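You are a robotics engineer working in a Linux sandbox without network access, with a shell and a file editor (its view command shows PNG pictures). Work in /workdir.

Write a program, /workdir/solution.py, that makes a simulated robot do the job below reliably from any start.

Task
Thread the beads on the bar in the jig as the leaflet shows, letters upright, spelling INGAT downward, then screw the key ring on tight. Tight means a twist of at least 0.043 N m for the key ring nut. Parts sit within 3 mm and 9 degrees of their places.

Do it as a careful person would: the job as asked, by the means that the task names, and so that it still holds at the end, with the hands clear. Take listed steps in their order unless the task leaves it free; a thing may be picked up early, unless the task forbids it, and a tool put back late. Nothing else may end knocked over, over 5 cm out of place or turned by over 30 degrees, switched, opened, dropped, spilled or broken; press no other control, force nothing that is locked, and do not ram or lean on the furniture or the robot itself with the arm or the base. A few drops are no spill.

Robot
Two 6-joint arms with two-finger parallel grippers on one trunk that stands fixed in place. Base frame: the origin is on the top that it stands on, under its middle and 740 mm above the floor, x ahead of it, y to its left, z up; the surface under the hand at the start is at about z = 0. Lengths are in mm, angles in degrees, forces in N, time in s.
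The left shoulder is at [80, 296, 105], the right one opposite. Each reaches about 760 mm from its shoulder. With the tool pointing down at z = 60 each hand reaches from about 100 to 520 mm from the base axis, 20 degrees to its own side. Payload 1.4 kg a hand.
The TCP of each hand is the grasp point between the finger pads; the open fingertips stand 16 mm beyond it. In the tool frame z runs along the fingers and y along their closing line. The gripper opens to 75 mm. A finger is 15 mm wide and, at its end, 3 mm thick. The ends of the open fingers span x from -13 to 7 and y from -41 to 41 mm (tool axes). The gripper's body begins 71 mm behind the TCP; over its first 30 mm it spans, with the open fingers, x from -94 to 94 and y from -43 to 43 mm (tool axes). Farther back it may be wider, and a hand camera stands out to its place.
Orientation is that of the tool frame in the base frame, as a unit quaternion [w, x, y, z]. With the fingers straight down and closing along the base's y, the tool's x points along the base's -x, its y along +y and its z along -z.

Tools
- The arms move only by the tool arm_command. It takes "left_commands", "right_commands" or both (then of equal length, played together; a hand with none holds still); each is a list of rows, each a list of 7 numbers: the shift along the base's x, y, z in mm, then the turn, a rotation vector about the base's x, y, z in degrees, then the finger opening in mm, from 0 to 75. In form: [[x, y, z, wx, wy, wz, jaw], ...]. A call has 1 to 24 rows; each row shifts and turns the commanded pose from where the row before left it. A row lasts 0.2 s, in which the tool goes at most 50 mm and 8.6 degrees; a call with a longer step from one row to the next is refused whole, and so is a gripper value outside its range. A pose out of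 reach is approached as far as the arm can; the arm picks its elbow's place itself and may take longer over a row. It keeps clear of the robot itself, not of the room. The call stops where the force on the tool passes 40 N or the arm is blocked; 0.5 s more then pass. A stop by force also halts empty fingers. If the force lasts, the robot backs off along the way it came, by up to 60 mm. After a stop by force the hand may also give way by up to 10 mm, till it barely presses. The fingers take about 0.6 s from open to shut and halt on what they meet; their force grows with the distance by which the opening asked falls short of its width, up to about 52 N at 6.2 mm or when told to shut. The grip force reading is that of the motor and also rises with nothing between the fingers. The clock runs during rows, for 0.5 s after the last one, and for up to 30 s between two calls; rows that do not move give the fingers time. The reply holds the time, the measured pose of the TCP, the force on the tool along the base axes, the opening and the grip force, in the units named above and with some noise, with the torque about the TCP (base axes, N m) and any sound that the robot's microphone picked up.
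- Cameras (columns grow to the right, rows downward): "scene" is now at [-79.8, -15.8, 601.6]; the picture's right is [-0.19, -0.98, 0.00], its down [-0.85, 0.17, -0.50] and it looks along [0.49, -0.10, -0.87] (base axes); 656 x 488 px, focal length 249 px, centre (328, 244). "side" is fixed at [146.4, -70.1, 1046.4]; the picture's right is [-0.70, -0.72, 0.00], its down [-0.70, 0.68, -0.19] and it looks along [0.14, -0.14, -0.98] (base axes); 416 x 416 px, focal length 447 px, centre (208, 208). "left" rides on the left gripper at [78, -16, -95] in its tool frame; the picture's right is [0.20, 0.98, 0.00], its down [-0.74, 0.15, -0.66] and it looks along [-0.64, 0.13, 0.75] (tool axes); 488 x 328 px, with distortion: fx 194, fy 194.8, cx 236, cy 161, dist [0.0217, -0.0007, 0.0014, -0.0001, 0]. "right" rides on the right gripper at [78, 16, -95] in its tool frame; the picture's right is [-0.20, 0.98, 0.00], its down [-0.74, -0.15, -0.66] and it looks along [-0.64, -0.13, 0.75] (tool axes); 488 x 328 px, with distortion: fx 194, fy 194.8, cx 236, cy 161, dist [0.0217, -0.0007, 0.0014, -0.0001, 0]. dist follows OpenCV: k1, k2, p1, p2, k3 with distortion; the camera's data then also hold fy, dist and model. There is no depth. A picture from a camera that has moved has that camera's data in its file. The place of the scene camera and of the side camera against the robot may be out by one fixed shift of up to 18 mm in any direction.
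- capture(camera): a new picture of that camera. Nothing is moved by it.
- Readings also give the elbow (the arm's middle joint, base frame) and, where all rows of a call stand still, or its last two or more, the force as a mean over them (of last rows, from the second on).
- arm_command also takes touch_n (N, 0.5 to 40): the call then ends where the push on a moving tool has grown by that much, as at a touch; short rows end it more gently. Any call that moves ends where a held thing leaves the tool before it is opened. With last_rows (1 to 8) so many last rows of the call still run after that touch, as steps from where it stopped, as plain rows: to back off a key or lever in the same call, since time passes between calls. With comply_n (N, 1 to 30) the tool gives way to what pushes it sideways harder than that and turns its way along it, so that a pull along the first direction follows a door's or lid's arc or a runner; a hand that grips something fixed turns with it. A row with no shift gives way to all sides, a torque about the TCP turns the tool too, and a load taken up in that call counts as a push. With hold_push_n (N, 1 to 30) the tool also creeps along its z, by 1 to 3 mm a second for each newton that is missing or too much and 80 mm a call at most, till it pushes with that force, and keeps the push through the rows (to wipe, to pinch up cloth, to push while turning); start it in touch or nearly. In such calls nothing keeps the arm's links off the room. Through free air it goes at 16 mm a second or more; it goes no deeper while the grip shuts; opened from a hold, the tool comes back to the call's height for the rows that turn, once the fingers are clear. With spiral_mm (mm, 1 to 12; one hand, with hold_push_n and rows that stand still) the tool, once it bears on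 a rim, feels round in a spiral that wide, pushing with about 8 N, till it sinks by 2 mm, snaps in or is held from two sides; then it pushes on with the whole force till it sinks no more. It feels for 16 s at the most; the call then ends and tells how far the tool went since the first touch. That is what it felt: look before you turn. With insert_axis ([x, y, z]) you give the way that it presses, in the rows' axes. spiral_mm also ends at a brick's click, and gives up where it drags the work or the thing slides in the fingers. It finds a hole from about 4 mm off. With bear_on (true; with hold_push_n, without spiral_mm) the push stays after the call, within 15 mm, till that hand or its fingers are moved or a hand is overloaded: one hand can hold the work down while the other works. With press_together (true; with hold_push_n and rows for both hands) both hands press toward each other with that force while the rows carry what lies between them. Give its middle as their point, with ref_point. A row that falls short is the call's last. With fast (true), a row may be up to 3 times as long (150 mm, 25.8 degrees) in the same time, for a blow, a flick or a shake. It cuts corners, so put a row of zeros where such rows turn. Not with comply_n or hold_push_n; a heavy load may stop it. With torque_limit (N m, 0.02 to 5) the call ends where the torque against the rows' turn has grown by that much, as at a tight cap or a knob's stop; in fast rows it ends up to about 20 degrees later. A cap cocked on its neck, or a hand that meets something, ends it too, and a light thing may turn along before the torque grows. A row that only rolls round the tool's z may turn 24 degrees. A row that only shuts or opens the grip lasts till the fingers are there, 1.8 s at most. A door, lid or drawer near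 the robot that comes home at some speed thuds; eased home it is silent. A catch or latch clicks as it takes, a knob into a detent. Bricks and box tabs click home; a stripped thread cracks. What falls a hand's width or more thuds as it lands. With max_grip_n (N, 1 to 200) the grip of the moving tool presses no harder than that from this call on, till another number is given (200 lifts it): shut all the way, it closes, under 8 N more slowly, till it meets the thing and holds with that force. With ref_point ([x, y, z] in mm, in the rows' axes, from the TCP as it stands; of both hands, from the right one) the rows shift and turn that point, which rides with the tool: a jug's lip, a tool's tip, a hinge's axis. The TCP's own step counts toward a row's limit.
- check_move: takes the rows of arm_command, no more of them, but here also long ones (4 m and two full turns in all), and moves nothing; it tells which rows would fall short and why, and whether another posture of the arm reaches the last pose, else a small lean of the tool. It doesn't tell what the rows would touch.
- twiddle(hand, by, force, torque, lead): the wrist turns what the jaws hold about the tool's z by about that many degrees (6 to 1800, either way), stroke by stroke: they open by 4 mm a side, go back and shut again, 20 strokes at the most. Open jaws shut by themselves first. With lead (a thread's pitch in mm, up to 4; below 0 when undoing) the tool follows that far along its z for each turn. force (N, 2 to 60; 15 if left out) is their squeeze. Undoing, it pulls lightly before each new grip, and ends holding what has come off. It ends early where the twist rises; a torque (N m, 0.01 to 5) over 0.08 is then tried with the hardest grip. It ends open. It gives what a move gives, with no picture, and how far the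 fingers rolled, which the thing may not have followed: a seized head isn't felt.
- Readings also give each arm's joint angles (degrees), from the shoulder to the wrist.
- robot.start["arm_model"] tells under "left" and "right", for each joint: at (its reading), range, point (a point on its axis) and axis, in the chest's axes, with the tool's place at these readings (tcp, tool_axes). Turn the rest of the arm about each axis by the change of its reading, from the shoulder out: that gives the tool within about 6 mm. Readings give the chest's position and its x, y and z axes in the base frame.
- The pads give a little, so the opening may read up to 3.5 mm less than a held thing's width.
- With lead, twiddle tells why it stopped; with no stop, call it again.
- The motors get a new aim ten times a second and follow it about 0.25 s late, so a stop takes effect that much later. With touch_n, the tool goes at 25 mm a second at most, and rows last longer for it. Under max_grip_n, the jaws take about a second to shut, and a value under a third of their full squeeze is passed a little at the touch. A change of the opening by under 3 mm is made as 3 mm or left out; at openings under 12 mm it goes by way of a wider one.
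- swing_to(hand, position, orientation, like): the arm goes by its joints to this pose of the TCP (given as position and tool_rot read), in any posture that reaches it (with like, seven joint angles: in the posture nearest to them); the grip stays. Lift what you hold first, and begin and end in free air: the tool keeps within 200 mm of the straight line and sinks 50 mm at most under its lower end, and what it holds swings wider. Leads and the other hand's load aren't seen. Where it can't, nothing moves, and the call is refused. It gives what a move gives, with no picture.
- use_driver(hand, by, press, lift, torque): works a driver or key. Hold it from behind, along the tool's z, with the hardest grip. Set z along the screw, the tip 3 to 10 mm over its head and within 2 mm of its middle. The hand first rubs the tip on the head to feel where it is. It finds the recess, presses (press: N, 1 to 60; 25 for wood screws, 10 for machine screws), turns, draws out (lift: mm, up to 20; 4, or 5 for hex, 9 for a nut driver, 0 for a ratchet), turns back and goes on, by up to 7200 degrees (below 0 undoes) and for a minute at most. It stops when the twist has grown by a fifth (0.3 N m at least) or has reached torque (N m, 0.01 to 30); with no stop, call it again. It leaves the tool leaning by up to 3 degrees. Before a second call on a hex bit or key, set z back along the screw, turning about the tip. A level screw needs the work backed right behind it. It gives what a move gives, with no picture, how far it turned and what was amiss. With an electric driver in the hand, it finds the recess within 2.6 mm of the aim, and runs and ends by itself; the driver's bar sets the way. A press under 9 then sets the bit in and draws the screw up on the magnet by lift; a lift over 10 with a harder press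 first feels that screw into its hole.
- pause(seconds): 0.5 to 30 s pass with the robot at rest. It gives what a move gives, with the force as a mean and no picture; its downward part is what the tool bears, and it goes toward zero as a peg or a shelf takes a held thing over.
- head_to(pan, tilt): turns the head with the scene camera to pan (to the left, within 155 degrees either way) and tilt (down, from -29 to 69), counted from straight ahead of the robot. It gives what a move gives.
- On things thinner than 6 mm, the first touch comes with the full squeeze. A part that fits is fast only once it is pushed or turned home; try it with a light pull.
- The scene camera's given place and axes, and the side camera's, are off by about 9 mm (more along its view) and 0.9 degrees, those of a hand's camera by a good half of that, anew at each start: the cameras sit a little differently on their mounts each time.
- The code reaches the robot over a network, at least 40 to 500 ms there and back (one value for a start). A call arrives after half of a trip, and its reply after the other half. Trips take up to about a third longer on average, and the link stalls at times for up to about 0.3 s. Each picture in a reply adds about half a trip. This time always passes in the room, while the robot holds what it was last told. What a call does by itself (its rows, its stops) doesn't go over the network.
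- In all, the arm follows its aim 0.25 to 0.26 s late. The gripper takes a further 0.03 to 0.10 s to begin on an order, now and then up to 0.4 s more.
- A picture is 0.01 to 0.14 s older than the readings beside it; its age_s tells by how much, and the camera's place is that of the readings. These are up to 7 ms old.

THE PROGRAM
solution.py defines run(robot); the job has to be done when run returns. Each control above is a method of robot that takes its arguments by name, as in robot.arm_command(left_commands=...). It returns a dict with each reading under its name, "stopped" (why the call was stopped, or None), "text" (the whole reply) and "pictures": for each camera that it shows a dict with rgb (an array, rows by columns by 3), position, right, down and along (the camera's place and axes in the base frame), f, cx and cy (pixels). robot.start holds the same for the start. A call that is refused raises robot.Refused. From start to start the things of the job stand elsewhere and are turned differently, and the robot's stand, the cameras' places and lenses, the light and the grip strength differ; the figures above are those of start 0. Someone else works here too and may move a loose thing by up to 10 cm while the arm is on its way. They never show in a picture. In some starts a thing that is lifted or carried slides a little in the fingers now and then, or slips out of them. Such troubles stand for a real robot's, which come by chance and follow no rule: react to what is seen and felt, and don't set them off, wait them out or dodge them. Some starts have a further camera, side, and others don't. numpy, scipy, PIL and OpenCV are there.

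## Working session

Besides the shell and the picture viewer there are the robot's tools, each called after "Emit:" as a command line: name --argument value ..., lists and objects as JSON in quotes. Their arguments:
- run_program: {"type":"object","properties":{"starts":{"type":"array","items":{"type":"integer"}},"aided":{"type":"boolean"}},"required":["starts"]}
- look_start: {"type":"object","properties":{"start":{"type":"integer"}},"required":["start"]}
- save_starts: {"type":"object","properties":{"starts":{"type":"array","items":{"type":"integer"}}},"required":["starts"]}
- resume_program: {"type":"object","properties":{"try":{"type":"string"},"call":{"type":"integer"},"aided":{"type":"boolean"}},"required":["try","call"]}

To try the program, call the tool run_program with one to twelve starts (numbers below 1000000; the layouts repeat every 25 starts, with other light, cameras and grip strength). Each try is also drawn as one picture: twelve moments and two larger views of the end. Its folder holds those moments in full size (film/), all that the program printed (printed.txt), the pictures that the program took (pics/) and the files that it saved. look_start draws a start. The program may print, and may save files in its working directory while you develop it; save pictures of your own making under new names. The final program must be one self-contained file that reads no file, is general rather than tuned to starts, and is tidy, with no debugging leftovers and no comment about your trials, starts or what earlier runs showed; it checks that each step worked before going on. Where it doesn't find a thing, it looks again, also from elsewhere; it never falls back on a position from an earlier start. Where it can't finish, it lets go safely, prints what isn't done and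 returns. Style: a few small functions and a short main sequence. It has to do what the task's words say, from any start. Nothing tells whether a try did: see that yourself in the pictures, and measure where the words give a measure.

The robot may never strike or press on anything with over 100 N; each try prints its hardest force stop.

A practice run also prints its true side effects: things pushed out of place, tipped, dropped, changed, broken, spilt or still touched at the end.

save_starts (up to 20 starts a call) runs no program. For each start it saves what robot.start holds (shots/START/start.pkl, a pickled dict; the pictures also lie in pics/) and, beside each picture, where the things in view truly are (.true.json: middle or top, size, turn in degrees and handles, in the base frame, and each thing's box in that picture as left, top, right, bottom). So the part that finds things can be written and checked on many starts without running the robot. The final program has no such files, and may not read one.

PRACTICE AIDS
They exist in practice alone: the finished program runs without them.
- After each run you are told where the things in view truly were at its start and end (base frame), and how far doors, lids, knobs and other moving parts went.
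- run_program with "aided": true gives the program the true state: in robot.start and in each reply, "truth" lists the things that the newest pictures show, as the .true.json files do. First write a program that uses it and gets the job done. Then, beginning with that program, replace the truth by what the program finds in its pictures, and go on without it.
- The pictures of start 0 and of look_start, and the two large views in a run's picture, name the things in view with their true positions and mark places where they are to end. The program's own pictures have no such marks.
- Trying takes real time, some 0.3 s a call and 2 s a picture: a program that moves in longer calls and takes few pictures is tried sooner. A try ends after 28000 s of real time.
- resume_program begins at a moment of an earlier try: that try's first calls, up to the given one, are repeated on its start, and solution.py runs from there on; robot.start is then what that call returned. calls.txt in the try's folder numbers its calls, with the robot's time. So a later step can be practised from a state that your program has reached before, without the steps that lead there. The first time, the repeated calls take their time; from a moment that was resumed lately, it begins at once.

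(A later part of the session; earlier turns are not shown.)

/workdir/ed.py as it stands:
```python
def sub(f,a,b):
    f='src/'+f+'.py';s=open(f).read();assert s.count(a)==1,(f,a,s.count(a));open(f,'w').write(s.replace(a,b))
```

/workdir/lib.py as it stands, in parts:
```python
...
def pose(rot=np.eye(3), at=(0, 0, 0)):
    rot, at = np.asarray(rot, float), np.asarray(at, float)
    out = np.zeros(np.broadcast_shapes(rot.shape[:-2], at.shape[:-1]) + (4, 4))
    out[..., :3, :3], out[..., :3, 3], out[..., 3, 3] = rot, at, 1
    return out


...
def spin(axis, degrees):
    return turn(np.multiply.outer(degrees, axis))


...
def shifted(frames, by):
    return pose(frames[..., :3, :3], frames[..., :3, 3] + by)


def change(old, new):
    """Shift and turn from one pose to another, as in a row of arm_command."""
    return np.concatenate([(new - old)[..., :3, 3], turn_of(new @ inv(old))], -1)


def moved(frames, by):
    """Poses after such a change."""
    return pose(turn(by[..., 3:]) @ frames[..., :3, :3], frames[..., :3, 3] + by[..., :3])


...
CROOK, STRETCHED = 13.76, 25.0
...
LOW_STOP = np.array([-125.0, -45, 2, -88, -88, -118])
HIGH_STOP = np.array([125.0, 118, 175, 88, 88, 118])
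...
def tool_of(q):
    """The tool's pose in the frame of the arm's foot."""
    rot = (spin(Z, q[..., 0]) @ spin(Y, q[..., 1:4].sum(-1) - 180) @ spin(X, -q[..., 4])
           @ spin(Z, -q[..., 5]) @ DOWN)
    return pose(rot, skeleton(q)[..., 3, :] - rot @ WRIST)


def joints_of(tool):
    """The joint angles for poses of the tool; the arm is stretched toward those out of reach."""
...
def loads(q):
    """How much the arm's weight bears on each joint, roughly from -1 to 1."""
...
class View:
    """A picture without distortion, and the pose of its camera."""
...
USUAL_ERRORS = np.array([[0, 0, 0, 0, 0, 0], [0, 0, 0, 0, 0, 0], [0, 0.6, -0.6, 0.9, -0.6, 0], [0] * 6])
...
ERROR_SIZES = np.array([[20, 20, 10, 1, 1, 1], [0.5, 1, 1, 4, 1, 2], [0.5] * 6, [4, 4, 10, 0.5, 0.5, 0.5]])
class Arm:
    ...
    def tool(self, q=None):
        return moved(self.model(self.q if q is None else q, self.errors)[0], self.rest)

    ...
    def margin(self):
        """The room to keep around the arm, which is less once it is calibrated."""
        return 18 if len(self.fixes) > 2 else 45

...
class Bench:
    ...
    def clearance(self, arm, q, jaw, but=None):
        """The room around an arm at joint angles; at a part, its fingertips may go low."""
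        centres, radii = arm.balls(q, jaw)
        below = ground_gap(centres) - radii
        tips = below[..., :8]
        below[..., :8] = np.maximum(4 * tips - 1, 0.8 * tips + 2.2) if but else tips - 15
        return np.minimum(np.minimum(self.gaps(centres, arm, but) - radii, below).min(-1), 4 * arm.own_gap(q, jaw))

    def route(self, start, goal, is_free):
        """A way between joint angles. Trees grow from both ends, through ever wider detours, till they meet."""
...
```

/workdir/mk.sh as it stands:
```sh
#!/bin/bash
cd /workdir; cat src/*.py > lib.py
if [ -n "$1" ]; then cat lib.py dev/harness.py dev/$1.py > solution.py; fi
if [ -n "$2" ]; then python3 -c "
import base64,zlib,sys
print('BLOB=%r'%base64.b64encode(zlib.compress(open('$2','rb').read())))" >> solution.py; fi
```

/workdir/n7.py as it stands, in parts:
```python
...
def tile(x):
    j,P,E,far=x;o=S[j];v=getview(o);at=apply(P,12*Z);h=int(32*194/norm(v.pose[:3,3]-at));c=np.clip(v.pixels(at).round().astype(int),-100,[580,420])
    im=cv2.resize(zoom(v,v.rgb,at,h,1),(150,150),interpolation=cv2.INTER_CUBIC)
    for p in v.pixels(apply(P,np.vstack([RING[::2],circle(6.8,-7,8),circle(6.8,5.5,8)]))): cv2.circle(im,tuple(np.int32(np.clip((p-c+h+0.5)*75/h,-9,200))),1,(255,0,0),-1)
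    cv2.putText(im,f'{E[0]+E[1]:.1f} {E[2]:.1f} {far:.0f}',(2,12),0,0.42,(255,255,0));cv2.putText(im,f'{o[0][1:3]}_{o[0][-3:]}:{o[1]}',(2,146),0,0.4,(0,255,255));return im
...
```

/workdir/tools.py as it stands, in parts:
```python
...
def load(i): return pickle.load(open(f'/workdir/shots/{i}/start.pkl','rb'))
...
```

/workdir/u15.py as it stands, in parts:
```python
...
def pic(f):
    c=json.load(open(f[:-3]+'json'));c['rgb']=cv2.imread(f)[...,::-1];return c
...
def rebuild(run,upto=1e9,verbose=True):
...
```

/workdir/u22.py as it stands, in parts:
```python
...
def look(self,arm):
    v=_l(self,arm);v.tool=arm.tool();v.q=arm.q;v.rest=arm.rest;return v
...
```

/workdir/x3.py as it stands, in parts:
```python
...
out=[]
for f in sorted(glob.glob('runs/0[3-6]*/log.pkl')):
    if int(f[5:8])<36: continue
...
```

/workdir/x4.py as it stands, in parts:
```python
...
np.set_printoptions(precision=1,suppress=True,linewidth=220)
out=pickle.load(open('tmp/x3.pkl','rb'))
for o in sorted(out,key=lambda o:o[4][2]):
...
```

```bash
cd /workdir && paste runs/058_start409/calls.txt runs/060_start409/calls.txt | head -70; cat u15.py; ls runs/058_start409/pics | tail -5
```

```text
1 5.0 s arm_command	1 5.0 s arm_command
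2 8.4 s arm_command	2 8.4 s arm_command
3 12.9 s arm_command	3 12.9 s arm_command
4 13.0 s capture	4 13.1 s capture
5 16.1 s arm_command	5 16.1 s arm_command
6 16.2 s capture	6 16.2 s capture
7 19.6 s arm_command	7 19.6 s arm_command
8 19.6 s capture	8 19.7 s capture
9 24.2 s arm_command	9 24.3 s arm_command
10 24.4 s capture	10 24.4 s capture
11 28.1 s arm_command	11 28.2 s arm_command
12 28.2 s capture	12 28.3 s capture
13 31.8 s arm_command	13 31.9 s arm_command
14 31.9 s capture	14 32.0 s capture
15 36.6 s arm_command	15 36.6 s arm_command
16 36.7 s capture	16 36.7 s capture
17 39.8 s arm_command	17 39.6 s arm_command
18 39.9 s capture	18 39.8 s capture
19 43.5 s arm_command	19 43.3 s arm_command
20 43.5 s capture	20 43.4 s capture
21 43.8 s capture	21 43.7 s capture
22 55.7 s arm_command	22 54.2 s arm_command
23 55.9 s capture	23 54.3 s capture
24 61.0 s arm_command	24 59.3 s arm_command
25 61.1 s capture	25 59.4 s capture
26 67.2 s arm_command	26 65.0 s arm_command
27 67.2 s capture	27 65.1 s capture
28 70.7 s arm_command	28 68.5 s arm_command
29 70.8 s capture	29 68.7 s capture
30 73.8 s arm_command	30 71.8 s arm_command
31 75.8 s arm_command	31 73.8 s arm_command
32 75.9 s capture	32 75.4 s arm_command
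33 78.6 s arm_command	33 77.4 s arm_command
34 84.1 s arm_command	34 77.5 s capture
35 85.0 s arm_command	35 80.2 s arm_command
36 85.1 s capture	36 85.7 s arm_command
37 87.0 s arm_command	37 86.5 s arm_command
38 87.1 s capture	38 86.6 s capture
39 88.8 s arm_command	39 88.6 s arm_command
40 90.4 s arm_command	40 88.7 s capture
41 92.2 s arm_command	41 90.6 s arm_command
42 94.0 s arm_command	42 92.2 s arm_command
43 95.2 s arm_command	43 93.8 s arm_command
44 97.7 s arm_command	44 95.4 s arm_command
45 102.0 s arm_command	45 97.0 s arm_command
46 102.1 s capture	46 98.7 s arm_command
47 106.3 s arm_command	47 99.9 s arm_command
48 109.1 s arm_command	48 102.3 s arm_command
49 109.2 s capture	49 106.4 s arm_command
50 111.4 s arm_command	50 106.5 s capture
51 113.0 s arm_command	51 110.7 s arm_command
52 114.6 s arm_command	52 113.5 s arm_command
53 117.5 s arm_command	53 113.6 s capture
54 119.7 s arm_command	54 114.9 s arm_command
55 120.9 s arm_command	55 116.5 s arm_command
56 122.7 s arm_command	56 119.3 s arm_command
57 122.8 s capture	57 124.8 s arm_command
58 124.0 s arm_command	58 126.8 s arm_command
59 125.6 s arm_command	59 126.9 s capture
60 128.4 s arm_command	60 133.0 s arm_command
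61 133.9 s arm_command	61 133.8 s arm_command
62 136.0 s arm_command	62 133.9 s capture
63 136.1 s capture	63 138.9 s arm_command
64 142.0 s arm_command	64 139.0 s capture
65 142.8 s arm_command	65 143.0 s arm_command
66 142.9 s capture	66 143.2 s capture
67 148.1 s arm_command	67 147.0 s arm_command
68 148.2 s capture	68 148.7 s arm_command
69 152.4 s arm_command	69 150.4 s arm_command
70 152.6 s capture	70 152.0 s arm_command
# replays the looks of an unaided run: u15.py RUN
exec(open('/workdir/lib.py').read())
import glob,json,pickle,sys
np.set_printoptions(precision=1,suppress=True,linewidth=200)
def pic(f):
    c=json.load(open(f[:-3]+'json'));c['rgb']=cv2.imread(f)[...,::-1];return c
class Fake:
    def capture(s,camera): return dict(pictures={camera:s.pic})
def rebuild(run,upto=1e9,verbose=True):
    d=sorted(glob.glob(f'runs/*{run}'))[-1];n=int(run.split('start')[-1])
    r=Fake();r.start=pickle.load(open('shots/%d/start.pkl'%n,'rb'));b=Bench(r);views={}
    for f in sorted(glob.glob(d+'/pics/*t.png'),key=lambda f:int(f.split('/')[-1].split('_')[0])):
        i=int(f.split('/')[-1].split('_')[0])
        if i==0 or i>upto: continue
        a=[x for x in b.arms if x.side in f][0];r.pic=pic(f)
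        a.q=joints_of(inv(a.foot)@View(r.pic).pose@inv(a.mount));a.count=getattr(a,'count',0)+1
        a.opening=75 if a.count<=10 else 27
        v=views[i]=b.look(a)
        if a.count==9: a.tips=find_fingertips(a.brightest);a.calibrate()
        if verbose: print(i,a.side,v.fixed,'q',a.q,'rest',a.rest,'stand',a.errors[0])
    return b,views
if __name__=='__main__':
    b,views=rebuild(sys.argv[1])
779_right.png
782_right.json
782_right.png
784_right.json
784_right.png
```

```bash
cd /workdir && export OMP_NUM_THREADS=1 && cat u21.py u22.py; cat > x6.py <<'E'
from u15 import *
b,views=rebuild('058_start409',60,False)
a=b.arms[0]
print(a.errors)
d='runs/058_start409'
B=pose(spin(Z,-45),[368,-191,0])
for f in sorted(glob.glob(d+'/pics/*right.png'),key=lambda f:int(f.split('/')[-1].split('_')[0])):
    i=int(f.split('/')[-1].split('_')[0])
    if not 300<i<420: continue
    a.robot.pic=pic(f)
    a.q=joints_of(inv(a.foot)@View(a.robot.pic).pose@inv(a.mount));a.opening=27
    v=b.look(a)
    print(i,v.fixed,a.q,joints_of(inv(a.foot)@B@a.tool()),(B@a.tool())[:3,3])
E
python3 x6.py
```

```text
from u15 import *
b,views=rebuild(sys.argv[1],int(sys.argv[2]),False)
for r in b.arms[:1]:
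    print(r.side,r.errors,r.tips,r.rest);r.eye.pose=r.camera(np.eye(4));print(r.eye.pixels(FINGERTIPS))
cv2.imwrite('tmp/m.png',cv2.resize(np.uint8(np.clip(np.exp(r.brightest)-8,0,255))[100:220,150:330],None,fx=5,fy=5,interpolation=cv2.INTER_CUBIC))
from u15 import *
import u15
run='058_start409'
tools={}
_l=Bench.look
def look(self,arm):
    v=_l(self,arm);v.tool=arm.tool();v.q=arm.q;v.rest=arm.rest;return v
Bench.look=look
b,views=rebuild(run,800,False);b.threaded=7;nut=b.parts[7]
for i,v in views.items():
    if i<355 or i>700: continue
    if nut.pose is None or not examine(b,nut,v):
        if not locate(b,nut,[v]): print(i,'-',v.q);continue
    T=v.tool;rel=(inv(T@pose(at=HOLD))@nut.pose)[:3,3]
    print(i,'F' if v.fixed else 'u','q',v.q,'rest %.1f'%norm(v.rest[:3]),'nut',nut.pose[:3,3],'hold-nut',apply(T,HOLD)-nut.pose[:3,3],'y %.1f'%rel[1],'roll %.1f'%np.degrees(np.arcsin(T[2,1])),'yaw %.0f'%np.degrees(np.arcsin(T[:3,1]@nut.pose[:3,2])))
[[17.7 20.2 -5.9  0.4 -0.5  0. ]
 [ 0.  -0.   0.2  5.2  0.4  2.1]
 [ 0.   0.5 -0.3  1.4 -0.7 -0. ]
 [-5.7 -4.4 -3.9 -0.1  0.1  0.3]]
301 True [ 34.3  27.4  88.3  48.9  -2.8 -12.9] [ 32.6  31.4  82.9  55.7  -2.2 -12.6] [402.5 -84.3  39.7]
304 True [ 34.3  27.4  90.7  46.   -2.7 -11.8] [ 32.6  31.4  85.4  52.9  -2.1 -11.5] [401.7 -84.4  28.9]
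308 True [ 20.3   4.5  86.1  74.5  -5.7 -29.7] [ 19.1   8.8  81.8  79.8  -5.1 -28.8] [ 353.  -204.8  178.9]
310 True [ 20.2   4.3  88.2  72.6  -5.3 -29.9] [ 19.2   8.7  83.9  77.9  -4.6 -28.9] [ 354.6 -205.8  170.2]
321 True [31.8  7.2 85.5 74.5 19.4 16.6] [30.1 10.8 82.2 78.9 19.8 16.9] [ 349.3 -183.2  173.3]
324 True [ 26.5 -20.  133.2  49.6   2.7  37.4] [ 24.  -15.3 131.   52.3   2.9  36.8] [ 247.3 -196.9   64.1]
327 True [ 41.7  -1.5 119.7  60.3  -7.6 -40.8] [ 38.8   2.5 116.5  65.2  -6.5 -41.7] [ 241.1 -167.6   62.9]
330 True [ 32.6 -18.6 131.   56.6   8.   55.3] [ 29.3 -14.3 128.9  59.2   8.3  54.1] [ 231.7 -191.1   68.3]
332 True [ 33.1 -15.9 136.7  48.9   7.9  55.5] [ 29.9 -11.4 134.3  51.8   8.3  54.3] [ 230.4 -189.    36.2]
336 True [ 32.9 -15.8 138.4  46.7   8.   55.6] [ 29.5 -11.3 136.   49.5   8.3  54.2] [ 231.  -190.3   28.6]
340 True [17.5  5.  85.2 77.   6.5 41.5] [16.4  9.3 81.  82.1  6.9 42.3] [ 352.7 -204.2  179.6]
342 True [17.5  4.8 87.8 75.3  6.6 41.5] [16.4  8.9 83.9 80.1  7.  42.4] [ 351.1 -204.6  169. ]
350 True [ 12.1  12.2  79.1  76.6 -13.9 -13.2] [ 11.3  16.9  73.7  82.6 -13.2 -11.9] [ 375.5 -207.5  173.6]
353 True [-28.5  48.3  49.   68.3  -7.8  31.7] [-26.9  52.4  41.9  75.4  -6.1  35.5] [ 511.8 -481.5   68.6]
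357 False [-17.6  29.   62.   68.4  -3.3 -65.9] [-16.1  32.5  57.3  74.1  -1.1 -62.5] [ 486.4 -460.3  151.3]
360 False [-24.2  56.   31.7  74.9   6.6  40.8] [-22.8  65.6  13.8  88.    8.3  44.3] [ 538.1 -494.3   76.2]
363 True [-17.7  38.6  63.7  59.1  -6.5 -48. ] [-16.8  44.6  54.2  68.   -5.9 -45.1] [ 517.2 -452.8   71.3]
365 True [-18.8  45.   49.6  71.9   1.7 -15. ] [-17.9  52.6  36.8  82.6   2.  -12. ] [ 497.6 -457.6   84.4]
368 True [-17.3  34.4  70.2  57.6  17.9  43.8] [-16.4  39.6  62.3  65.8  18.2  46.8] [ 497.6 -451.2   73.4]
373 True [-20.6  13.6 104.9  18.5  -3.1 -10.6] [-19.5  17.7 100.3  24.5  -2.1  -7.5] [ 490.4 -452.5   77.5]
375 True [-20.4  15.7 109.4  12.2  -3.4 -10.8] [-19.5  19.9 104.3  18.6  -2.6  -7.8] [ 490.9 -451.1   46.9]
393 True [-25.7  39.7  60.   65.   -1.9  33.3] [-24.5  44.9  51.8  73.4  -1.2  36.7] [ 493.8 -464.9   80.8]
395 True [-11.   48.1  48.   72.6   7.1 -39. ] [-10.5  57.   32.4  84.8   7.3 -36.4] [ 517.6 -432.9   73.1]
397 True [-17.4  41.8  60.5  54.    8.    1.6] [-16.7  47.7  50.9  63.2   8.7   4.6] [ 532.1 -464.1   64.1]
399 True [-26.   50.   42.   76.9   2.2  59.8] [-25.3  58.2  27.7  88.4   1.8  62.7] [ 516.1 -478.    79.1]
402 True [-19.4  18.1 103.8  11.3   0.6  -4.2] [-18.3  22.1  99.   17.7   1.9  -1.2] [ 518.6 -458.3   64.8]
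405 True [-20.   19.7 109.1   4.6   0.2  -3.6] [-19.   23.8 103.9  11.3   1.1  -0.6] [ 513.7 -460.4   33.9]
```

```bash
cd /workdir && cat > solution.py <<'E'
def run(robot):
    print(robot.start["stopped"])
    print(robot.start["text"])
E
```

```text
(no output)
```

Emit:
resume_program --try "058_start409" --call 309 --aided true

```text
start 409: the program ran to its end; ended at 678 s after 0 calls; force stops 0; side effects: none; picture: runs/064_start409/film.png
truly, at the start (base frame, mm): red flower bead middle [418.0, -329.0, 15.0], turned -136.0 degrees; purple letter bead middle [259.0, -88.0, 15.0], turned -99.0 degrees; blue letter bead middle [383.0, -397.0, 7.0], turned -149.0 degrees; green letter bead middle [447.0, -109.0, 15.0], turned 63.0 degrees; yellow letter bead middle [215.0, -62.0, 15.0], turned -151.0 degrees; pink letter bead middle [338.0, -153.0, 15.0], turned 118.0 degrees; white round bead middle [232.0, -191.0, 15.0], turned -103.0 degrees; key ring nut middle [504.0, -457.0, 9.0], turned -110.0 degrees; charm bar middle [354.0, -205.0, 76.0], turned -45.0 degrees; teal letter bead middle [513.0, -272.0, 15.0], turned -55.0 degrees; bead board middle [368.0, -191.0, 15.0], turned -45.0 degrees; orange letter bead middle [336.0, -88.0, 15.0], turned -48.0 degrees; bead charm leaflet middle [591.0, -29.0, 133.0], turned -43.0 degrees
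truly, at the end (base frame, mm): red flower bead middle [354.0, -205.0, 42.0], turned -161.0 degrees; purple letter bead middle [353.0, -205.0, 56.0], turned -132.0 degrees; blue letter bead middle [353.0, -205.0, 70.0], turned -40.0 degrees; green letter bead middle [354.0, -206.0, 84.0], turned 138.0 degrees; yellow letter bead middle [353.0, -205.0, 98.0], turned -132.0 degrees; pink letter bead middle [354.0, -205.0, 112.0], turned -132.0 degrees; white round bead middle [353.0, -206.0, 126.0], turned -104.0 degrees; key ring nut middle [504.0, -457.0, 9.0], turned -110.0 degrees; teal letter bead middle [513.0, -272.0, 15.0], turned -55.0 degrees; charm bar middle [353.0, -205.0, 76.0], turned -45.0 degrees; bead board middle [368.0, -191.0, 15.0], turned -45.0 degrees; bead charm leaflet middle [591.0, -29.0, 133.0], turned -43.0 degrees; orange letter bead middle [336.0, -88.0, 15.0], turned -48.0 degrees
stopped in row 24 (right hand): the arm was blocked (hand on something outside); the commanded pose is now the measured one
clock: 677.9
left_position: [225.9, 298.8, 182.4]
left_tool_rot: [0.132, 0.001, 0.991, 0.002]
left_ft_force: [0.5, 0.6, 0.4]
left_torque: [0.02, -0.02, -0.02]
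left_opening: 75.1
left_gripper_force: 0.1
left_joint angles: [0.7, -25.3, 0.0, 110.1, 80.1, 90.5, 0.5]
left_elbow: [-32.8, 300.9, 344.0]
right_position: [560.3, -464.7, 22.3]
right_tool_rot: [0.113, -0.183, 0.976, -0.047]
right_ft_force: [0.4, -0.2, 1.3]
right_torque: [0.05, 0.03, 0.01]
right_opening: 30.5
right_gripper_force: 0.1
right_joint angles: [-15.6, 61.6, 0.0, 34.4, 69.9, 89.1, -36.7]
right_elbow: [302.8, -367.8, 230.8]
right joints allow a turn about the tool's z of: [160.0, -80.0]
chest position: [0.0, 0.0, 104.9]
chest axes: [[1.0, 0.0, 0.0], [0.0, 1.0, 0.0], [0.0, 0.0, 1.0]]
head pan, tilt: [-7.4, 61.1]
stops so far: 1
stopped in row 24 (right hand): the arm was blocked (hand on something outside); the commanded pose is now the measured one
```

```bash
cd /workdir && cp lib.py solution.py && md5sum solution.py
```

```text
288b838e534ff9c6eff6296f4dcee19a  solution.py
```

```bash
cd /workdir && export OMP_NUM_THREADS=1 && cat > x7.py <<'E'
import pickle,glob,sys,re
from lib import *
np.set_printoptions(precision=1,suppress=True,linewidth=220)
def meas(r,s):
    rot=Rotation.from_quat(np.roll(r[s+"_tool_rot"],-1)).as_matrix()
    return pose(rot,r[s+"_position"])
D={}
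for f in sorted(glob.glob('runs/0[3-6]*/log.pkl')):
    if int(f[5:8])<36: continue
    try: log,notes=pickle.load(open(f,'rb'))
    except Exception as e: continue
    b=[t for t in log[0][2].get('truth') or [] if t['name']=='bead board']
    if not b: continue
    b=b[0];B=pose(spin(Z,b['yaw']),[*b['centre'][:2],0])
    last={}
    at=[]
    for i,x in enumerate(log):
        for s in ('left','right'):
            if s+'_position' in x[2]: last[s]=x[2]
        at.append(dict(last))
    for n in notes:
        if n[1]=='look' and n[6] and n[0]>22:
            i,s,tool=n[0],n[2],n[4]
            foot=pose(at=(60,300 if s=='left' else -300,0))
            D.setdefault((f[5:-8],s),[]).append((inv(foot)@meas(at[i][s],s),inv(foot)@B@tool))
pickle.dump(D,open('tmp/x7.pkl','wb'))
seen=set()
for (run,s),v in D.items():
    v=np.array(v)
    if len(v)<25: continue
    c=change(v[:,0],v[:,1]); q=joints_of(v[:,0])
    R=spin(Z,-q[:,0])
    loc=np.concatenate([np.einsum('nij,nj->ni',R,c[:,:3]),np.einsum('nij,nj->ni',R,c[:,3:])],1)
    print(run,int(run.split('start')[1])%25,s[0],len(v),np.median(loc,0),loc.std(0))
E
python3 x7.py | sort -k2,2n | cut -c1-150
```

```text
040_start125 0 r 104 [-1.9 -1.3 -0.9  0.1  1.7  0.5] [2.2 3.3 1.7 0.5 0.3 0.1]
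043_start150 0 r 103 [-1.8 -2.  -0.9  0.1  1.7  0.5] [2.6 3.6 1.8 0.5 0.3 0.1]
050_start225 0 r 119 [-2.  -1.2 -0.6  0.2  1.6  0.4] [2.2 3.4 1.8 0.4 0.3 0.2]
046_start176 1 l 98 [-3.3  1.5  0.1  0.4  0.6  3. ] [2.5 1.3 1.5 0.5 0.7 0.2]
050_start226 1 l 105 [-2.7  1.6 -0.4  0.5  0.6  3. ] [2.6 1.3 1.4 0.5 0.7 0.2]
040_start127 2 r 125 [ 0.6  4.   3.8  0.  -3.5 -1.2] [2.7 4.8 2.4 0.5 0.4 0.1]
047_start152 2 r 122 [ 0.9  4.   3.7  0.  -3.4 -1.1] [2.6 5.2 1.9 0.5 0.3 0.1]
036_start103 3 l 115 [-3.7 10.1 -3.9  1.8  3.4 -0.2] [3.3 5.2 3.5 0.4 0.4 0.2]
039_start103 3 l 95 [-3.5  9.3 -3.3  1.8  3.4 -0.3] [3.1 4.5 3.5 0.4 0.4 0.2]
047_start153 3 l 91 [-3.6  9.8 -3.7  1.7  3.4 -0.1] [3.  4.8 3.5 0.4 0.4 0.2]
040_start129 4 l 128 [-11.   16.7  -7.3  -1.    6.3   1.2] [7.1 6.2 6.2 0.2 0.5 0.3]
040_start129 4 r 44 [ 0.9  6.1  1.1 -0.5 -1.4 -2.8] [4.9 2.1 1.7 0.8 0.8 0.4]
041_start129 4 l 117 [-8.3 15.4 -6.1 -0.9  6.1  1.4] [6.1 5.6 4.1 0.2 0.3 0.3]
040_start130 5 r 106 [-1.8 -0.1  0.7 -0.2  0.1 -0.8] [0.9 1.  1.1 0.3 0.3 0.1]
047_start155 5 r 103 [-1.7 -0.4  0.9 -0.1  0.1 -0.8] [0.9 0.8 0.9 0.3 0.3 0.1]
050_start230 5 r 118 [-1.8 -0.3  0.6 -0.2  0.  -0.9] [0.9 0.9 0.9 0.3 0.3 0.2]
040_start131 6 r 120 [-0.9 -0.2 -0.  -1.2  0.5  0.9] [1.2 2.2 1.4 0.5 0.4 0.2]
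045_start156 6 r 104 [-1.2  0.4  0.4 -1.   0.4  0.9] [1.1 2.4 1.5 0.7 0.4 0.2]
046_start156 6 r 116 [-1.1 -0.   0.4 -1.2  0.5  1. ] [1.1 2.2 1.6 0.5 0.4 0.2]
060_start406 6 r 118 [-0.9  0.1  0.4 -1.1  0.4  1. ] [1.6 1.8 1.5 0.5 0.4 0.2]
041_start132 7 r 82 [-0.7  5.1  2.9  0.5 -3.2 -1.8] [2.5 4.4 2.5 0.4 0.4 0.2]
041_start133 8 r 90 [-6.8 -5.4 -3.4  0.9  4.5 -4.7] [6.2 6.9 3.4 1.1 0.8 0.5]
041_start134 9 r 83 [ -3.7 -10.2  -3.1  -0.5   5.3  -1.7] [4.3 8.3 3.9 0.5 0.4 0.6]
054_start309 9 r 87 [ -4.6 -10.4  -4.6  -0.3   5.4  -2.6] [4.3 8.2 4.1 0.6 0.5 0.2]
060_start409 9 r 82 [ -4.6 -10.8  -4.6  -0.4   5.3  -2.5] [4.2 7.7 4.  0.6 0.6 0.2]
037_start110 10 r 98 [-0.3  5.6  1.9  0.3 -2.8 -0.4] [1.8 2.9 1.7 0.1 0.2 0.2]
038_start110 10 r 81 [-0.3  6.   2.1  0.3 -2.7 -0.4] [1.8 3.2 1.8 0.1 0.2 0.2]
046_start160 10 r 86 [-0.3  5.4  2.2  0.4 -2.7 -0.7] [1.8 3.7 1.8 0.2 0.3 0.2]
036_start112 12 l 146 [-0.3  1.6 -0.5  2.8 -0.4 -0.1] [1.3 1.  2.  0.6 0.3 0.5]
050_start237 12 l 131 [ 0.2  2.  -0.4  2.9 -0.3 -0.3] [1.4 1.  2.1 0.6 0.3 0.4]
036_start113 13 r 116 [-6.2 -6.7 -3.5  0.2  5.3 -5. ] [6.7 6.9 3.5 1.  1.2 0.4]
043_start138 13 r 91 [-6.1 -6.3 -3.2  0.2  5.4 -5.1] [5.9 6.9 3.1 1.  1.2 0.4]
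036_start114 14 r 125 [-1.3  1.   1.7 -0.  -0.5 -0.7] [1.4 1.2 1.  0.3 0.2 0.2]
044_start139 14 r 119 [-1.2  0.7  1.8 -0.  -0.5 -0.7] [1.5 1.1 0.9 0.3 0.2 0.1]
045_start164 14 r 113 [-1.5  1.1  1.7 -0.  -0.5 -0.8] [1.3 1.3 1.  0.3 0.2 0.1]
043_start140 15 r 89 [-2.8 -1.4  1.  -0.1  0.8 -1.7] [1.7 1.3 1.  0.4 0.5 0.2]
054_start315 15 r 93 [-2.9 -0.7  1.1 -0.1  0.9 -1.7] [1.7 1.3 1.  0.4 0.5 0.2]
056_start340 15 r 95 [-2.4 -0.8  1.1 -0.1  0.9 -1.8] [1.9 1.1 0.9 0.4 0.6 0.2]
056_start365 15 r 93 [-2.7 -0.7  1.2 -0.1  0.8 -1.7] [1.9 1.1 0.9 0.4 0.5 0.2]
038_start116 16 l 243 [-13.3  13.6  -6.    0.5   4.    0.3] [4.9 3.9 3.8 0.3 0.4 0.2]
039_start116 16 l 135 [-6.4  9.  -3.3  0.2  3.5  0.1] [4.3 3.6 3.7 0.3 0.3 0.2]
044_start141 16 l 101 [-8.7  8.3 -2.3  0.1  3.5 -0.4] [6.7 3.  2.8 0.3 0.3 0.4]
045_start166 16 l 96 [-5.6  8.3 -2.6  0.2  3.5  0.1] [5.  4.2 3.1 0.3 0.3 0.1]
054_start316 16 l 95 [-5.6  8.3 -2.7  0.1  3.4  0.2] [5.  4.7 2.7 0.3 0.3 0.1]
038_start117 17 r 118 [-3.2 -2.4 -1.7  1.4  2.9  0.5] [4.1 5.2 2.8 0.4 0.5 0.3]
039_start117 17 r 93 [-2.9 -1.8 -1.4  1.5  2.8  0.3] [2.6 4.3 2.6 0.3 0.3 0.3]
044_start142 17 r 92 [-3.1 -2.2 -1.7  1.4  2.8  0.3] [3.  4.6 2.5 0.3 0.3 0.4]
038_start119 19 r 95 [-0.5 -0.7 -1.2  0.4  0.4  3.1] [2.1 1.9 2.  0.7 1.  0.3]
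044_start144 19 r 93 [-0.4 -0.7 -1.1  0.3  0.5  3. ] [2.  2.1 1.7 0.7 0.8 0.3]
047_start170 20 r 97 [-6.  -5.8 -1.3 -0.1  2.8 -0.4] [3.9 3.  2.2 0.4 0.3 0.2]
056_start320 20 r 97 [-6.  -5.5 -1.8 -0.2  2.7 -0.4] [3.4 2.7 2.  0.3 0.3 0.2]
043_start146 21 r 85 [-2.2  2.5  0.7  1.7 -1.  -1.4] [1.2 1.7 1.8 0.4 0.3 0.5]
046_start171 21 r 85 [-2.   2.3  1.8  1.8 -1.1 -1.2] [1.5 1.9 1.5 0.4 0.3 0.4]
056_start321 21 r 90 [-2.   2.7  0.9  1.8 -1.1 -1.2] [1.6 2.1 2.1 0.4 0.3 0.5]
039_start122 22 r 88 [-1.4  0.   2.1 -1.8 -0.5 -2.4] [1.6 1.1 1.8 0.6 0.6 0.3]
043_start147 22 r 84 [-1.1  0.2  1.3 -1.9 -0.5 -2.3] [1.8 1.1 2.  0.6 0.7 0.3]
056_start322 22 r 94 [-1.1  0.5  1.3 -1.9 -0.5 -2.2] [1.9 1.1 1.9 0.7 0.6 0.3]
047_start173 23 r 110 [-3.2 -3.7 -1.8  0.3  2.  -1.1] [2.  2.5 1.5 0.3 0.3 0.2]
056_start323 23 r 112 [-3.1 -3.3 -1.6  0.3  2.  -1.2] [2.4 2.7 1.9 0.3 0.4 0.2]
043_start149 24 r 89 [-1.3  2.5  1.7  0.9 -1.3 -0.1] [1.4 2.3 1.5 0.2 0.2 0.3]
047_start174 24 r 97 [-0.9  3.   1.3  0.8 -1.1 -0. ] [1.3 1.9 1.7 0.3 0.3 0.3]
```

```bash
cd /workdir && export OMP_NUM_THREADS=1 && cat > x8.py <<'E'
import pickle
from lib import *
np.set_printoptions(precision=1,suppress=True,linewidth=220)
D=pickle.load(open('tmp/x7.pkl','rb'))
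for (run,s),v in sorted(D.items(),key=lambda kv:int(kv[0][0].split('start')[1])%25):
    v=np.array(v)
    if len(v)<25: continue
    dR=v[:,1,:3,:3]-v[:,0,:3,:3]; dp=v[:,1,:3,3]-v[:,0,:3,3]
    if np.median(norm(dR,axis=(1,2)))<0.06: continue
    A=np.concatenate([dR,np.tile(np.eye(3),(len(v),1,1))],2).reshape(-1,6)
    x=np.linalg.lstsq(np.vstack([A,np.diag([.01]*3+[1]*3)]),np.r_[-dp.ravel(),np.zeros(6)],rcond=None)[0]
    res=(A@x+dp.ravel()).reshape(-1,3)
    print(run,int(run.split('start')[1])%25,s[0],x,res.std(0))
E
python3 x8.py
```

```text
046_start176 1 l [ -44.7   -3.1 -126.3    0.6   -2.     0. ] [0.9 0.7 1.4]
050_start226 1 l [ -46.7   -3.2 -108.4    0.5   -2.2    0.5] [1.  0.6 1.5]
040_start127 2 r [ -33.8    0.6 -246.7   15.5    0.8   -2.6] [1.  1.1 1.3]
047_start152 2 r [ -44.     3.3 -257.7   15.9    1.1   -3. ] [0.7 1.  1. ]
036_start103 3 l [ -24.9    9.  -214.1   -9.4    2.7    2.5] [0.9 1.2 1.9]
039_start103 3 l [ -22.4   34.  -210.5   -9.2    2.9    1.3] [0.9 1.  1.9]
047_start153 3 l [ -22.1   25.9 -212.    -9.4    3.     1.7] [1.  0.9 2. ]
040_start129 4 l [ -36.3  -14.2 -226.5  -24.2   -3.2    5.9] [1.8 1.6 2. ]
040_start129 4 r [ -53.6   -7.2 -191.3    8.5   -2.5   -0.9] [2.5 2.8 1.5]
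041_start129 4 l [ -28.9   -1.7 -204.8  -21.9   -4.8    4.8] [1.6 1.1 1.2]
041_start132 7 r [ -29.5    3.7 -220.8   13.8    1.1   -2.1] [0.9 1.  0.9]
041_start133 8 r [ -39.4   -1.1 -226.3  -13.3    4.3    2.9] [1.1 1.  1.6]
041_start134 9 r [ -50.    -1.7 -231.   -18.9   -0.4    3.3] [0.9 1.4 1.4]
054_start309 9 r [ -38.8   -1.4 -247.   -19.7   -0.9    3.6] [1.2 1.4 1.1]
060_start409 9 r [ -41.9   -1.9 -235.2  -18.8   -0.3    4.2] [1.1 1.2 1.3]
037_start110 10 r [ -15.4    7.1 -195.1   10.6    1.    -1.4] [0.7 0.8 0.8]
038_start110 10 r [  -2.1    7.8 -201.1   10.7    1.1   -0.9] [0.7 0.9 1. ]
046_start160 10 r [ -25.8    1.9 -207.9   10.9    1.4   -1.9] [0.7 0.9 0.8]
036_start112 12 l [-17.6   4.1 -85.7   1.6   2.    0.4] [0.9 0.7 1.4]
050_start237 12 l [-27.3   3.7 -91.3   1.8   2.2   0.6] [0.9 0.9 1.5]
036_start113 13 r [ -46.7   -2.  -218.   -16.4    3.1    3.8] [1.1 1.  1.4]
043_start138 13 r [ -47.1   -5.6 -214.4  -16.     2.9    3.7] [1.3 1.1 1.3]
038_start116 16 l [ -51.8   -7.8 -230.2  -11.8   -1.2    5.2] [1.1 1.1 2. ]
039_start116 16 l [ -42.7   -3.1 -223.9  -11.3   -1.3    3.4] [0.9 0.9 1.7]
044_start141 16 l [ -49.7   14.2 -250.2   -9.5   -3.4    2.2] [2.9 3.4 1.5]
045_start166 16 l [ -40.2    9.1 -239.8  -12.    -0.7    2. ] [1.6 1.6 1.5]
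054_start316 16 l [ -43.1   14.7 -255.2  -12.6   -0.4    2.1] [1.7 1.6 1.4]
038_start117 17 r [ -45.2  -15.3 -182.3   -9.6    3.4    2.6] [2.6 1.4 1.6]
039_start117 17 r [ -38.3   -8.  -179.5   -8.9    3.6    1.9] [2.1 1.  1.2]
044_start142 17 r [ -40.2   -9.8 -190.3   -9.7    3.4    2.1] [2.3 1.  1.3]
038_start119 19 r [ -41.3  -10.4 -117.9   -1.6   -0.     1.6] [1.1 1.1 2. ]
044_start144 19 r [ -44.6   -8.2 -129.5   -1.7    0.     1.2] [1.2 1.  1.7]
047_start170 20 r [ -49.8  -10.  -228.2   -7.4    2.3    1.9] [1.  1.  1.1]
056_start320 20 r [ -56.9   -5.2 -217.6   -6.9    2.4    2.4] [1.  0.9 1.1]
043_start146 21 r [ -10.4  -19.5 -114.     3.5    2.9   -0.2] [0.9 1.3 1.3]
046_start171 21 r [ -13.7  -21.  -124.4    3.9    3.3   -1. ] [0.9 1.4 1. ]
056_start321 21 r [ -13.3  -30.2 -134.7    3.7    3.6    0. ] [1.  1.5 1.6]
039_start122 22 r [-37.6  -4.6 -99.8   3.3  -1.4  -1.3] [0.9 0.8 1.5]
043_start147 22 r [ -39.    -6.5 -109.8    3.8   -1.7   -0.6] [1.  0.8 1.5]
056_start322 22 r [-39.    1.6 -97.4   3.5  -1.7  -0.4] [0.9 0.8 1.6]
```

```bash
cd /workdir && export OMP_NUM_THREADS=1 && cat > x9.py <<'E'
import pickle
from lib import *
np.set_printoptions(precision=1,suppress=True,linewidth=220)
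D=pickle.load(open('tmp/x7.pkl','rb'))
done=set()
for (run,s),v in sorted(D.items(),key=lambda kv:int(kv[0][0].split('start')[1])%25):
    v=np.array(v);n=int(run.split('start')[1])%25
    if len(v)<25 or (n,s) in done: continue
    done.add((n,s))
    q=joints_of(v[:,0])
    def model(x,q):
        stand,off,sag=x.reshape(3,6)
        return moved(np.eye(4),stand)@tool_of(q+off+sag*loads(q))
    f=lambda x:np.r_[(change(model(x,q),v[:,1])/[1,1,1,.3,.3,.3]).ravel()/3,((x-USUAL_ERRORS[:3].ravel())/ERROR_SIZES[:3].ravel())]
    x=least_squares(f,np.zeros(18),loss='soft_l1').x
    stand,off,sag=x.reshape(3,6)
    bent=lambda q:tool_of(q+off+sag*loads(q))
    out=[]
    for q0 in ([0,10,90,80,0,0],):
        q0=np.array(q0,float)
        out.append((tool_of(q0)-bent(q0))[:3,3])
    t=joints_of(v[:,1])
    far=q[:,2]<np.percentile(q[:,2],20)
    a=joints_of(pose(bent(q)[:,:3,:3],v[:,0,:3,3]))
    b=joints_of(shifted(bent(q),out[0]))
    print(n,s[0],'stand',stand[:3],'pred',out[0],'off',off,'| none',abs(q-t)[far][:,2:4].mean(0),'a',(a-t)[far][:,2:4].mean(0),'b',(b-t)[far][:,2:4].mean(0))
E
python3 x9.py
```

```text
0 r stand [10.1 -0.6 -1.4] pred [ 8.  -1.   2.8] off [-0.   0.3  0.4  1.6 -0.5 -0.5] | none [2.3 2.4] a [-2.4  2. ] b [-1.  1.]
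1 l stand [ 3.7  2.9 -1.4] pred [1.2 1.9 1.8] off [-0.   0.3 -0.2  0.6 -0.2 -3.2] | none [0.3 0.4] a [-3.8  2.3] b [-1.   0.8]
2 r stand [-11.9  -0.2   1.6] pred [-14.6  -0.7   5.5] off [-0.   0.3  0.  -3.4  0.   1.2] | none [5.1 4.8] a [-1.  1.] b [-0.8  0.8]
3 l stand [16.5 -1.5 -2.9] pred [13.5 -2.6  1.3] off [-0.   0.4  0.3  3.1 -0.8  0.3] | none [3.7 4.4] a [-6.5  4.1] b [-1.6  1.3]
4 l stand [24.9  2.  -6.1] pred [23.9  4.5 -5.1] off [ 0.1  0.1 -0.3  6.1  1.5 -1. ] | none [6.6 8.1] a [-10.    5.2] b [-0.4  0.5]
4 r stand [-7.4 -1.   0.7] pred [-9.7 -0.7  2.5] off [-0.   0.3 -0.4 -1.8  0.5  2.9] | none [6.5 4.6] a [-2.8  1.8] b [-1.2  1. ]
5 r stand [ 2.  -0.5 -1. ] pred [ 0.9 -0.9  1.3] off [-0.  -0.1  0.1  0.2 -0.1  0.8] | none [0.4 0.2] a [-3.  2.] b [-1.   0.8]
6 r stand [ 5.   3.  -1.6] pred [2.8 2.5 3. ] off [ 0.   0.3  0.1  0.6  0.7 -0.9] | none [0.6 0.8] a [-2.3  1.9] b [-1.   1.1]
7 r stand [-13.   -2.1   0.8] pred [-14.2  -3.1   2.6] off [-0.  -0.1 -0.2 -3.1 -0.6  1.8] | none [7.9 6.4] a [-1.5  0.8] b [-0.8  0.6]
8 r stand [20.3 -5.1 -3.3] pred [17.5 -6.1  0.7] off [ 0.   0.3  0.5  3.9 -0.8  5. ] | none [4.5 5.2] a [-5.7  3.5] b [-1.5  1.2]
9 r stand [24.1 -1.5 -3.2] pred [22.3 -0.7 -2.6] off [ 0.  -0.2  0.4  5.   0.3  1.9] | none [6.4 6.7] a [-3.6  2.3] b [-0.9  0.6]
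10 r stand [-9.7 -2.5  1. ] pred [-10.6  -2.5   2.6] off [-0.  -0.3  0.2 -2.7 -0.8  0.4] | none [2.9 3. ] a [-0.2  0.2] b [-0.4  0.4]
12 l stand [ 2.4 -2.1 -1.5] pred [-0.3 -5.9  3.7] off [-0.1  0.3  0.2 -0.2 -2.3 -0.2] | none [0.5 0.4] a [-3.6  2.9] b [-3.7  2.4]
13 r stand [22.2 -5.  -4.9] pred [20.3 -3.6 -2.7] off [ 0.1  0.3 -0.2  5.3  0.3  5.4] | none [7.3 7.4] a [-6.5  4.1] b [-2.2  1.3]
14 r stand [-1.2 -1.4 -1.9] pred [-1.8 -1.1 -0.4] off [ 0.   0.  -0.6  0.2 -0.2  0.8] | none [0.8 0.5] a [-1.2  0.8] b [-0.5  0.4]
15 r stand [ 3.8 -1.3 -2.3] pred [ 3.1 -1.1 -1.2] off [ 0.  -0.  -0.5  1.2  0.1  1.8] | none [1.  1.2] a [-2.9  1.7] b [-0.6  0.4]
16 l stand [16.3  1.7 -4. ] pred [14.5  1.6 -1.2] off [ 0.  -0.   0.1  3.5  0.5 -0.3] | none [1.7 3.8] a [-8.8  4.7] b [-1.7  1.3]
17 r stand [13.5 -0.2 -3.1] pred [12.3 -4.7 -1.3] off [-0.1  0.  -0.1  3.1 -2.1 -1. ] | none [2.9 3.7] a [-4.2  2.7] b [-0.4  0.7]
19 r stand [ 5.6  0.9 -1.2] pred [ 2.8 -1.8  3.4] off [-0.1  0.2  0.3  0.4 -1.7 -3.4] | none [0.7 0.7] a [-1.6  1.6] b [-0.7  0.9]
20 r stand [12.6 -4.5 -2.9] pred [11.6 -1.9 -0.7] off [ 0.1  0.  -0.   2.9 -0.3  0.8] | none [3.7 4.1] a [-4.2  2.8] b [-1.3  0.9]
21 r stand [-0.9 -3.2 -0.8] pred [-3.5 -6.7  4.1] off [-0.1  0.2  0.2 -1.  -2.1  1.3] | none [2.6 1.9] a [-3.6  2.7] b [-1.1  1.2]
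22 r stand [-0.6  0.3 -1.1] pred [-2.4  2.3  2.2] off [ 0.1  0.2 -0.2 -0.3  1.6  2.6] | none [0.7 0.6] a [-1.1  1. ] b [-0.9  0.7]
23 r stand [ 9.  -0.7 -3. ] pred [ 7.6 -2.6 -0.1] off [-0.1  0.2 -0.2  2.1 -0.8  0.9] | none [3.4 3.2] a [-4.4  3. ] b [-1.6  1.2]
24 r stand [-3.8 -1.7 -1.8] pred [-4.4 -3.5  0.7] off [-0.1  0.1 -0.4 -0.6 -1.3 -0. ] | none [1.5 1.3] a [-0.9  0.7] b [-0.5  0.5]
```

```bash
cd /workdir && export OMP_NUM_THREADS=1 && cat > x10.py <<'E'
import pickle
from lib import *
np.set_printoptions(precision=2,suppress=True,linewidth=220)
out=[o for o in pickle.load(open('tmp/x3.pkl','rb')) if not o[3] and int(o[0][:3])>=43 and abs(o[5]-o[4])[3]<2.3 and abs(o[5]-o[4])[5]<1.2]
c=np.array([o[6] for o in out]);print(len(c),c.mean(0),c.std(0),np.percentile(abs(c),[90,99],axis=0))
qs=np.array([o[4] for o in out]);ms=np.array([o[5]-o[4] for o in out])
rng=np.random.default_rng(0)
probe=np.array([20,8,88,78,0,0.])
for mode,band,gain in [('j',.5,1),('j',.6,1),('j',.8,1),('j',0,.15),('c',np.repeat([3,.6],3),1),('c',np.repeat([4,.8],3),1),('c',np.repeat([2.5,.5],3),.7)]:
    res=[]
    for init in (0,1):
        E=[]
        for rep in range(40):
            d=init*np.r_[rng.normal(0,7,3),rng.normal(0,1.5,3)];e=[]
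            for k in rng.integers(len(qs),size=12 if init else 40):
                g=tool_of(qs[k]);m=joints_of(moved(g,d))+ms[k]
                if mode=='j': fix=change(g,tool_of(m-np.clip(m-qs[k],-band,band)))
                else: x=change(g,tool_of(m));fix=x-np.clip(x,-band,band)
                d=d-gain*fix
                e.append(abs(joints_of(moved(tool_of(probe),d))-probe).max())
            E.append(e)
        E=np.array(E)
        res.append(np.percentile(E,[50,90,99]) if not init else np.percentile(E[:,[0,2,5,11]],[50,90],axis=0).ravel())
    print(mode,band,gain,*res)
E
python3 x10.py
```

```text
3522 [-0.05 -0.   -0.16 -0.    0.02 -0.  ] [0.98 0.88 1.35 0.22 0.26 0.18] [[1.6  1.4  2.1  0.35 0.42 0.29]
 [2.8  2.7  3.98 0.66 0.75 0.49]]
j 0.5 1 [0.17 0.39 0.7 ] [0.76 0.44 0.35 0.33 1.68 0.62 0.55 0.48]
j 0.6 1 [0.12 0.29 0.54] [0.84 0.57 0.48 0.4  1.23 0.82 0.7  0.57]
j 0.8 1 [0.   0.37 0.74] [1.1  0.76 0.63 0.54 1.52 0.93 0.81 0.85]
j 0 0.15 [0.1  0.18 0.28] [2.27 1.58 1.01 0.38 4.2  3.2  1.95 0.79]
c [3.  3.  3.  0.6 0.6 0.6] 1 [0.08 0.34 0.59] [1.16 0.92 0.71 0.58 2.13 1.47 1.28 0.9 ]
c [4.  4.  4.  0.8 0.8 0.8] 1 [0.   0.29 0.66] [1.46 1.25 1.11 0.97 1.96 1.7  1.56 1.44]
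c [2.5 2.5 2.5 0.5 0.5 0.5] 0.7 [0.11 0.26 0.62] [1.71 1.05 0.79 0.52 3.31 1.69 1.3  0.94]
```

```bash
cd /workdir && export OMP_NUM_THREADS=1 && cat > tmp/e.py <<'E'
import sys; sys.path.insert(0,'/workdir')
from ed import sub
sub('10_kin','''def leeway(q):
    """Degrees to the nearest stop, beyond what friction takes."""
    return np.minimum(q - LOW_STOP, HIGH_STOP - q).min(-1) - 1.5
''','''def to_stops(q):
    """Degrees to the nearest stop, beyond what friction takes, or to a stretched elbow."""
    return np.minimum(np.minimum(q - LOW_STOP, HIGH_STOP - q).min(-1) - 1.5, 2 * (q[..., 2] - STRETCHED))
''')
sub('10_kin','''DOWN = np.diag([-1.0, 1, -1])
''','''DOWN, HOME = np.diag([-1.0, 1, -1]), np.array([0.0, 10, 90, 80, 0, 0])
''')
sub('30_arm','''        self.command = None
''','''        self.command, self.doubt = None, 0
''')
sub('30_arm','''            self.command = tool

''','''            self.command, self.doubt = tool, float(bool(self.stopped))

''')
sub('30_arm','''        """The joint angles that bring the tool truly to poses; far beyond the stops if out of reach."""
''','''        """The joint angles that bring the tool truly to poses."""
''')
sub('30_arm','''        return q - offset - sag * loads(q - offset) - 999.0 * (q[..., 2:3] < STRETCHED)
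''','''        return q - offset - sag * loads(q - offset)

    def leeway(self, q):
        """Degrees to the arm's limits. These hold for the joints as they read, and as they truly stand."""
        _, offset, sag, _ = self.errors
        true = shifted(tool_of(q + offset + sag * loads(q)), (tool_of(HOME) - tool_of(HOME + offset))[:3, 3])
        return np.minimum(to_stops(q), to_stops(joints_of(true)) + 3.5)
''')
sub('30_arm','''    def settle(self''','''    def land(self, q):
        """After a mishap the commanded pose is in doubt; landings in free air tell where it lies."""
        if self.leeway(q) > 0:
            self.command = moved(self.command, self.doubt * change(tool_of(q), tool_of(self.q)))
            self.doubt /= 1 + self.doubt

    def settle(self''')
sub('30_arm','if leeway(path).min()','if self.leeway(path).min()')
sub('60_bench','def route(self, start, goal, is_free):','def route(self, start, goal, is_free):')
sub('60_bench','vias[leeway(vias) > 2]','vias[to_stops(vias) > 2]')
sub('60_bench','if leeway(goal) < -3','if arm.leeway(goal) < -3')
sub('60_bench','''            return (all(self.clearance(arm, q, jaw) >= np.minimum(room, arm.margin()))
''','''            return (all(self.clearance(arm, q, jaw) >= np.minimum(room, arm.margin()))
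                    and arm.leeway(q).min() >= min(arm.leeway(ends).min() - 1, 0)
''')
sub('60_bench','''(arm.side, arm.stopped))
''','''(arm.side, arm.stopped))
        arm.land(goal)
''')
sub('60_bench','np.minimum(leeway(q), 8)','np.minimum(arm.leeway(q), 8)')
sub('60_bench','np.flatnonzero(leeway(q) > 3)','np.flatnonzero(arm.leeway(q) > 3)')
sub('82_stack','np.minimum(leeway(q),','np.minimum(arm.leeway(q),')
sub('80_handle','''    part = arm.load
    for rise in (25, 0, 0):''','''    part, arm.doubt = arm.load, 1
    for rise in (25, 0, 0):''')
E
python3 tmp/e.py && ./mk.sh && grep -n "leeway\|to_stops" lib.py && python3 lint.py; cat sc4.py | head -50
```

```text
174:def to_stops(q):
493:    def leeway(self, q):
497:        return np.minimum(to_stops(q), to_stops(joints_of(true)) + 3.5)
577:        if self.leeway(q) > 0:
608:        if self.leeway(path).min() < -12:
999:        for q in [goal, *vias[to_stops(vias) > 2]]:
1010:                    and arm.leeway(q).min() >= min(arm.leeway(ends).min() - 1, 0)
1013:        if arm.leeway(goal) < -3:
1027:        ease = np.minimum(arm.leeway(q), 8)
1047:        for best in sorted(np.flatnonzero(arm.leeway(q) > 3), key=cost.take):
1535:    room = np.minimum(arm.leeway(q), bench.clearance(arm, q, BAR_JAW, bead) - 6).min(1)
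once: []
attrs never read set()
undefined {'trouble'}
1676 lines; >120: [] >110: 20
blank runs []
exec(open('sc3.py').read().split("print('blocked")[0])
sk=skeleton(Q)
for r0,r1,off in [(50,50,0),(50,44,0),(52,46,0),(55,48,0),(52,52,0)]:
    ua=np.linspace(sk[:,0],sk[:,1],8,axis=1);rr=np.r_[r0,[r1]*7]
    gu=((norm(C[:,:,None]-ua[:,None],axis=-1)-rr).min(2)-rad)
    g=np.minimum(gu,gb).min(1)
    print(r0,r1,'blocked with gap',np.percentile(g[keep&(L==1)],[50,80,90,97,100]),'free with gap',np.percentile(g[keep&(L==0)],[0,3,10,30]))
for k in np.flatnonzero(keep&(L==1)&(g>0))[:20]: print(Q[k].round(),g[k].round(),gu[k].min().round(),gb[k].min().round(),'cam',C[k,-1])
```

```bash
cd /workdir && export OMP_NUM_THREADS=1 && cat > tmp/e.py <<'E'
import sys; sys.path.insert(0,'/workdir')
from ed import sub
sub('60_bench','''            return (all(self.clearance(arm, q, jaw) >= np.minimum(room, arm.margin()))
                    and arm.leeway(q).min() >= min(arm.leeway(ends).min() - 1, 0)
''','''            return (all(self.clearance(arm, q, jaw) >= np.minimum(room, arm.margin()))
                    and all(arm.leeway(q) >= ends_leeway)
''')
sub('60_bench','''        ends_room = self.clearance(arm, ends, jaw) - 2
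''','''        ends_room, ends_leeway = self.clearance(arm, ends, jaw) - 2, min(*arm.leeway(ends), 1) - 1
''')
E
python3 tmp/e.py && ./mk.sh full && python3 lint.py
```

```text
once: []
attrs never read set()
undefined {'trouble'}
1676 lines; >120: [] >110: 20
blank runs []
```

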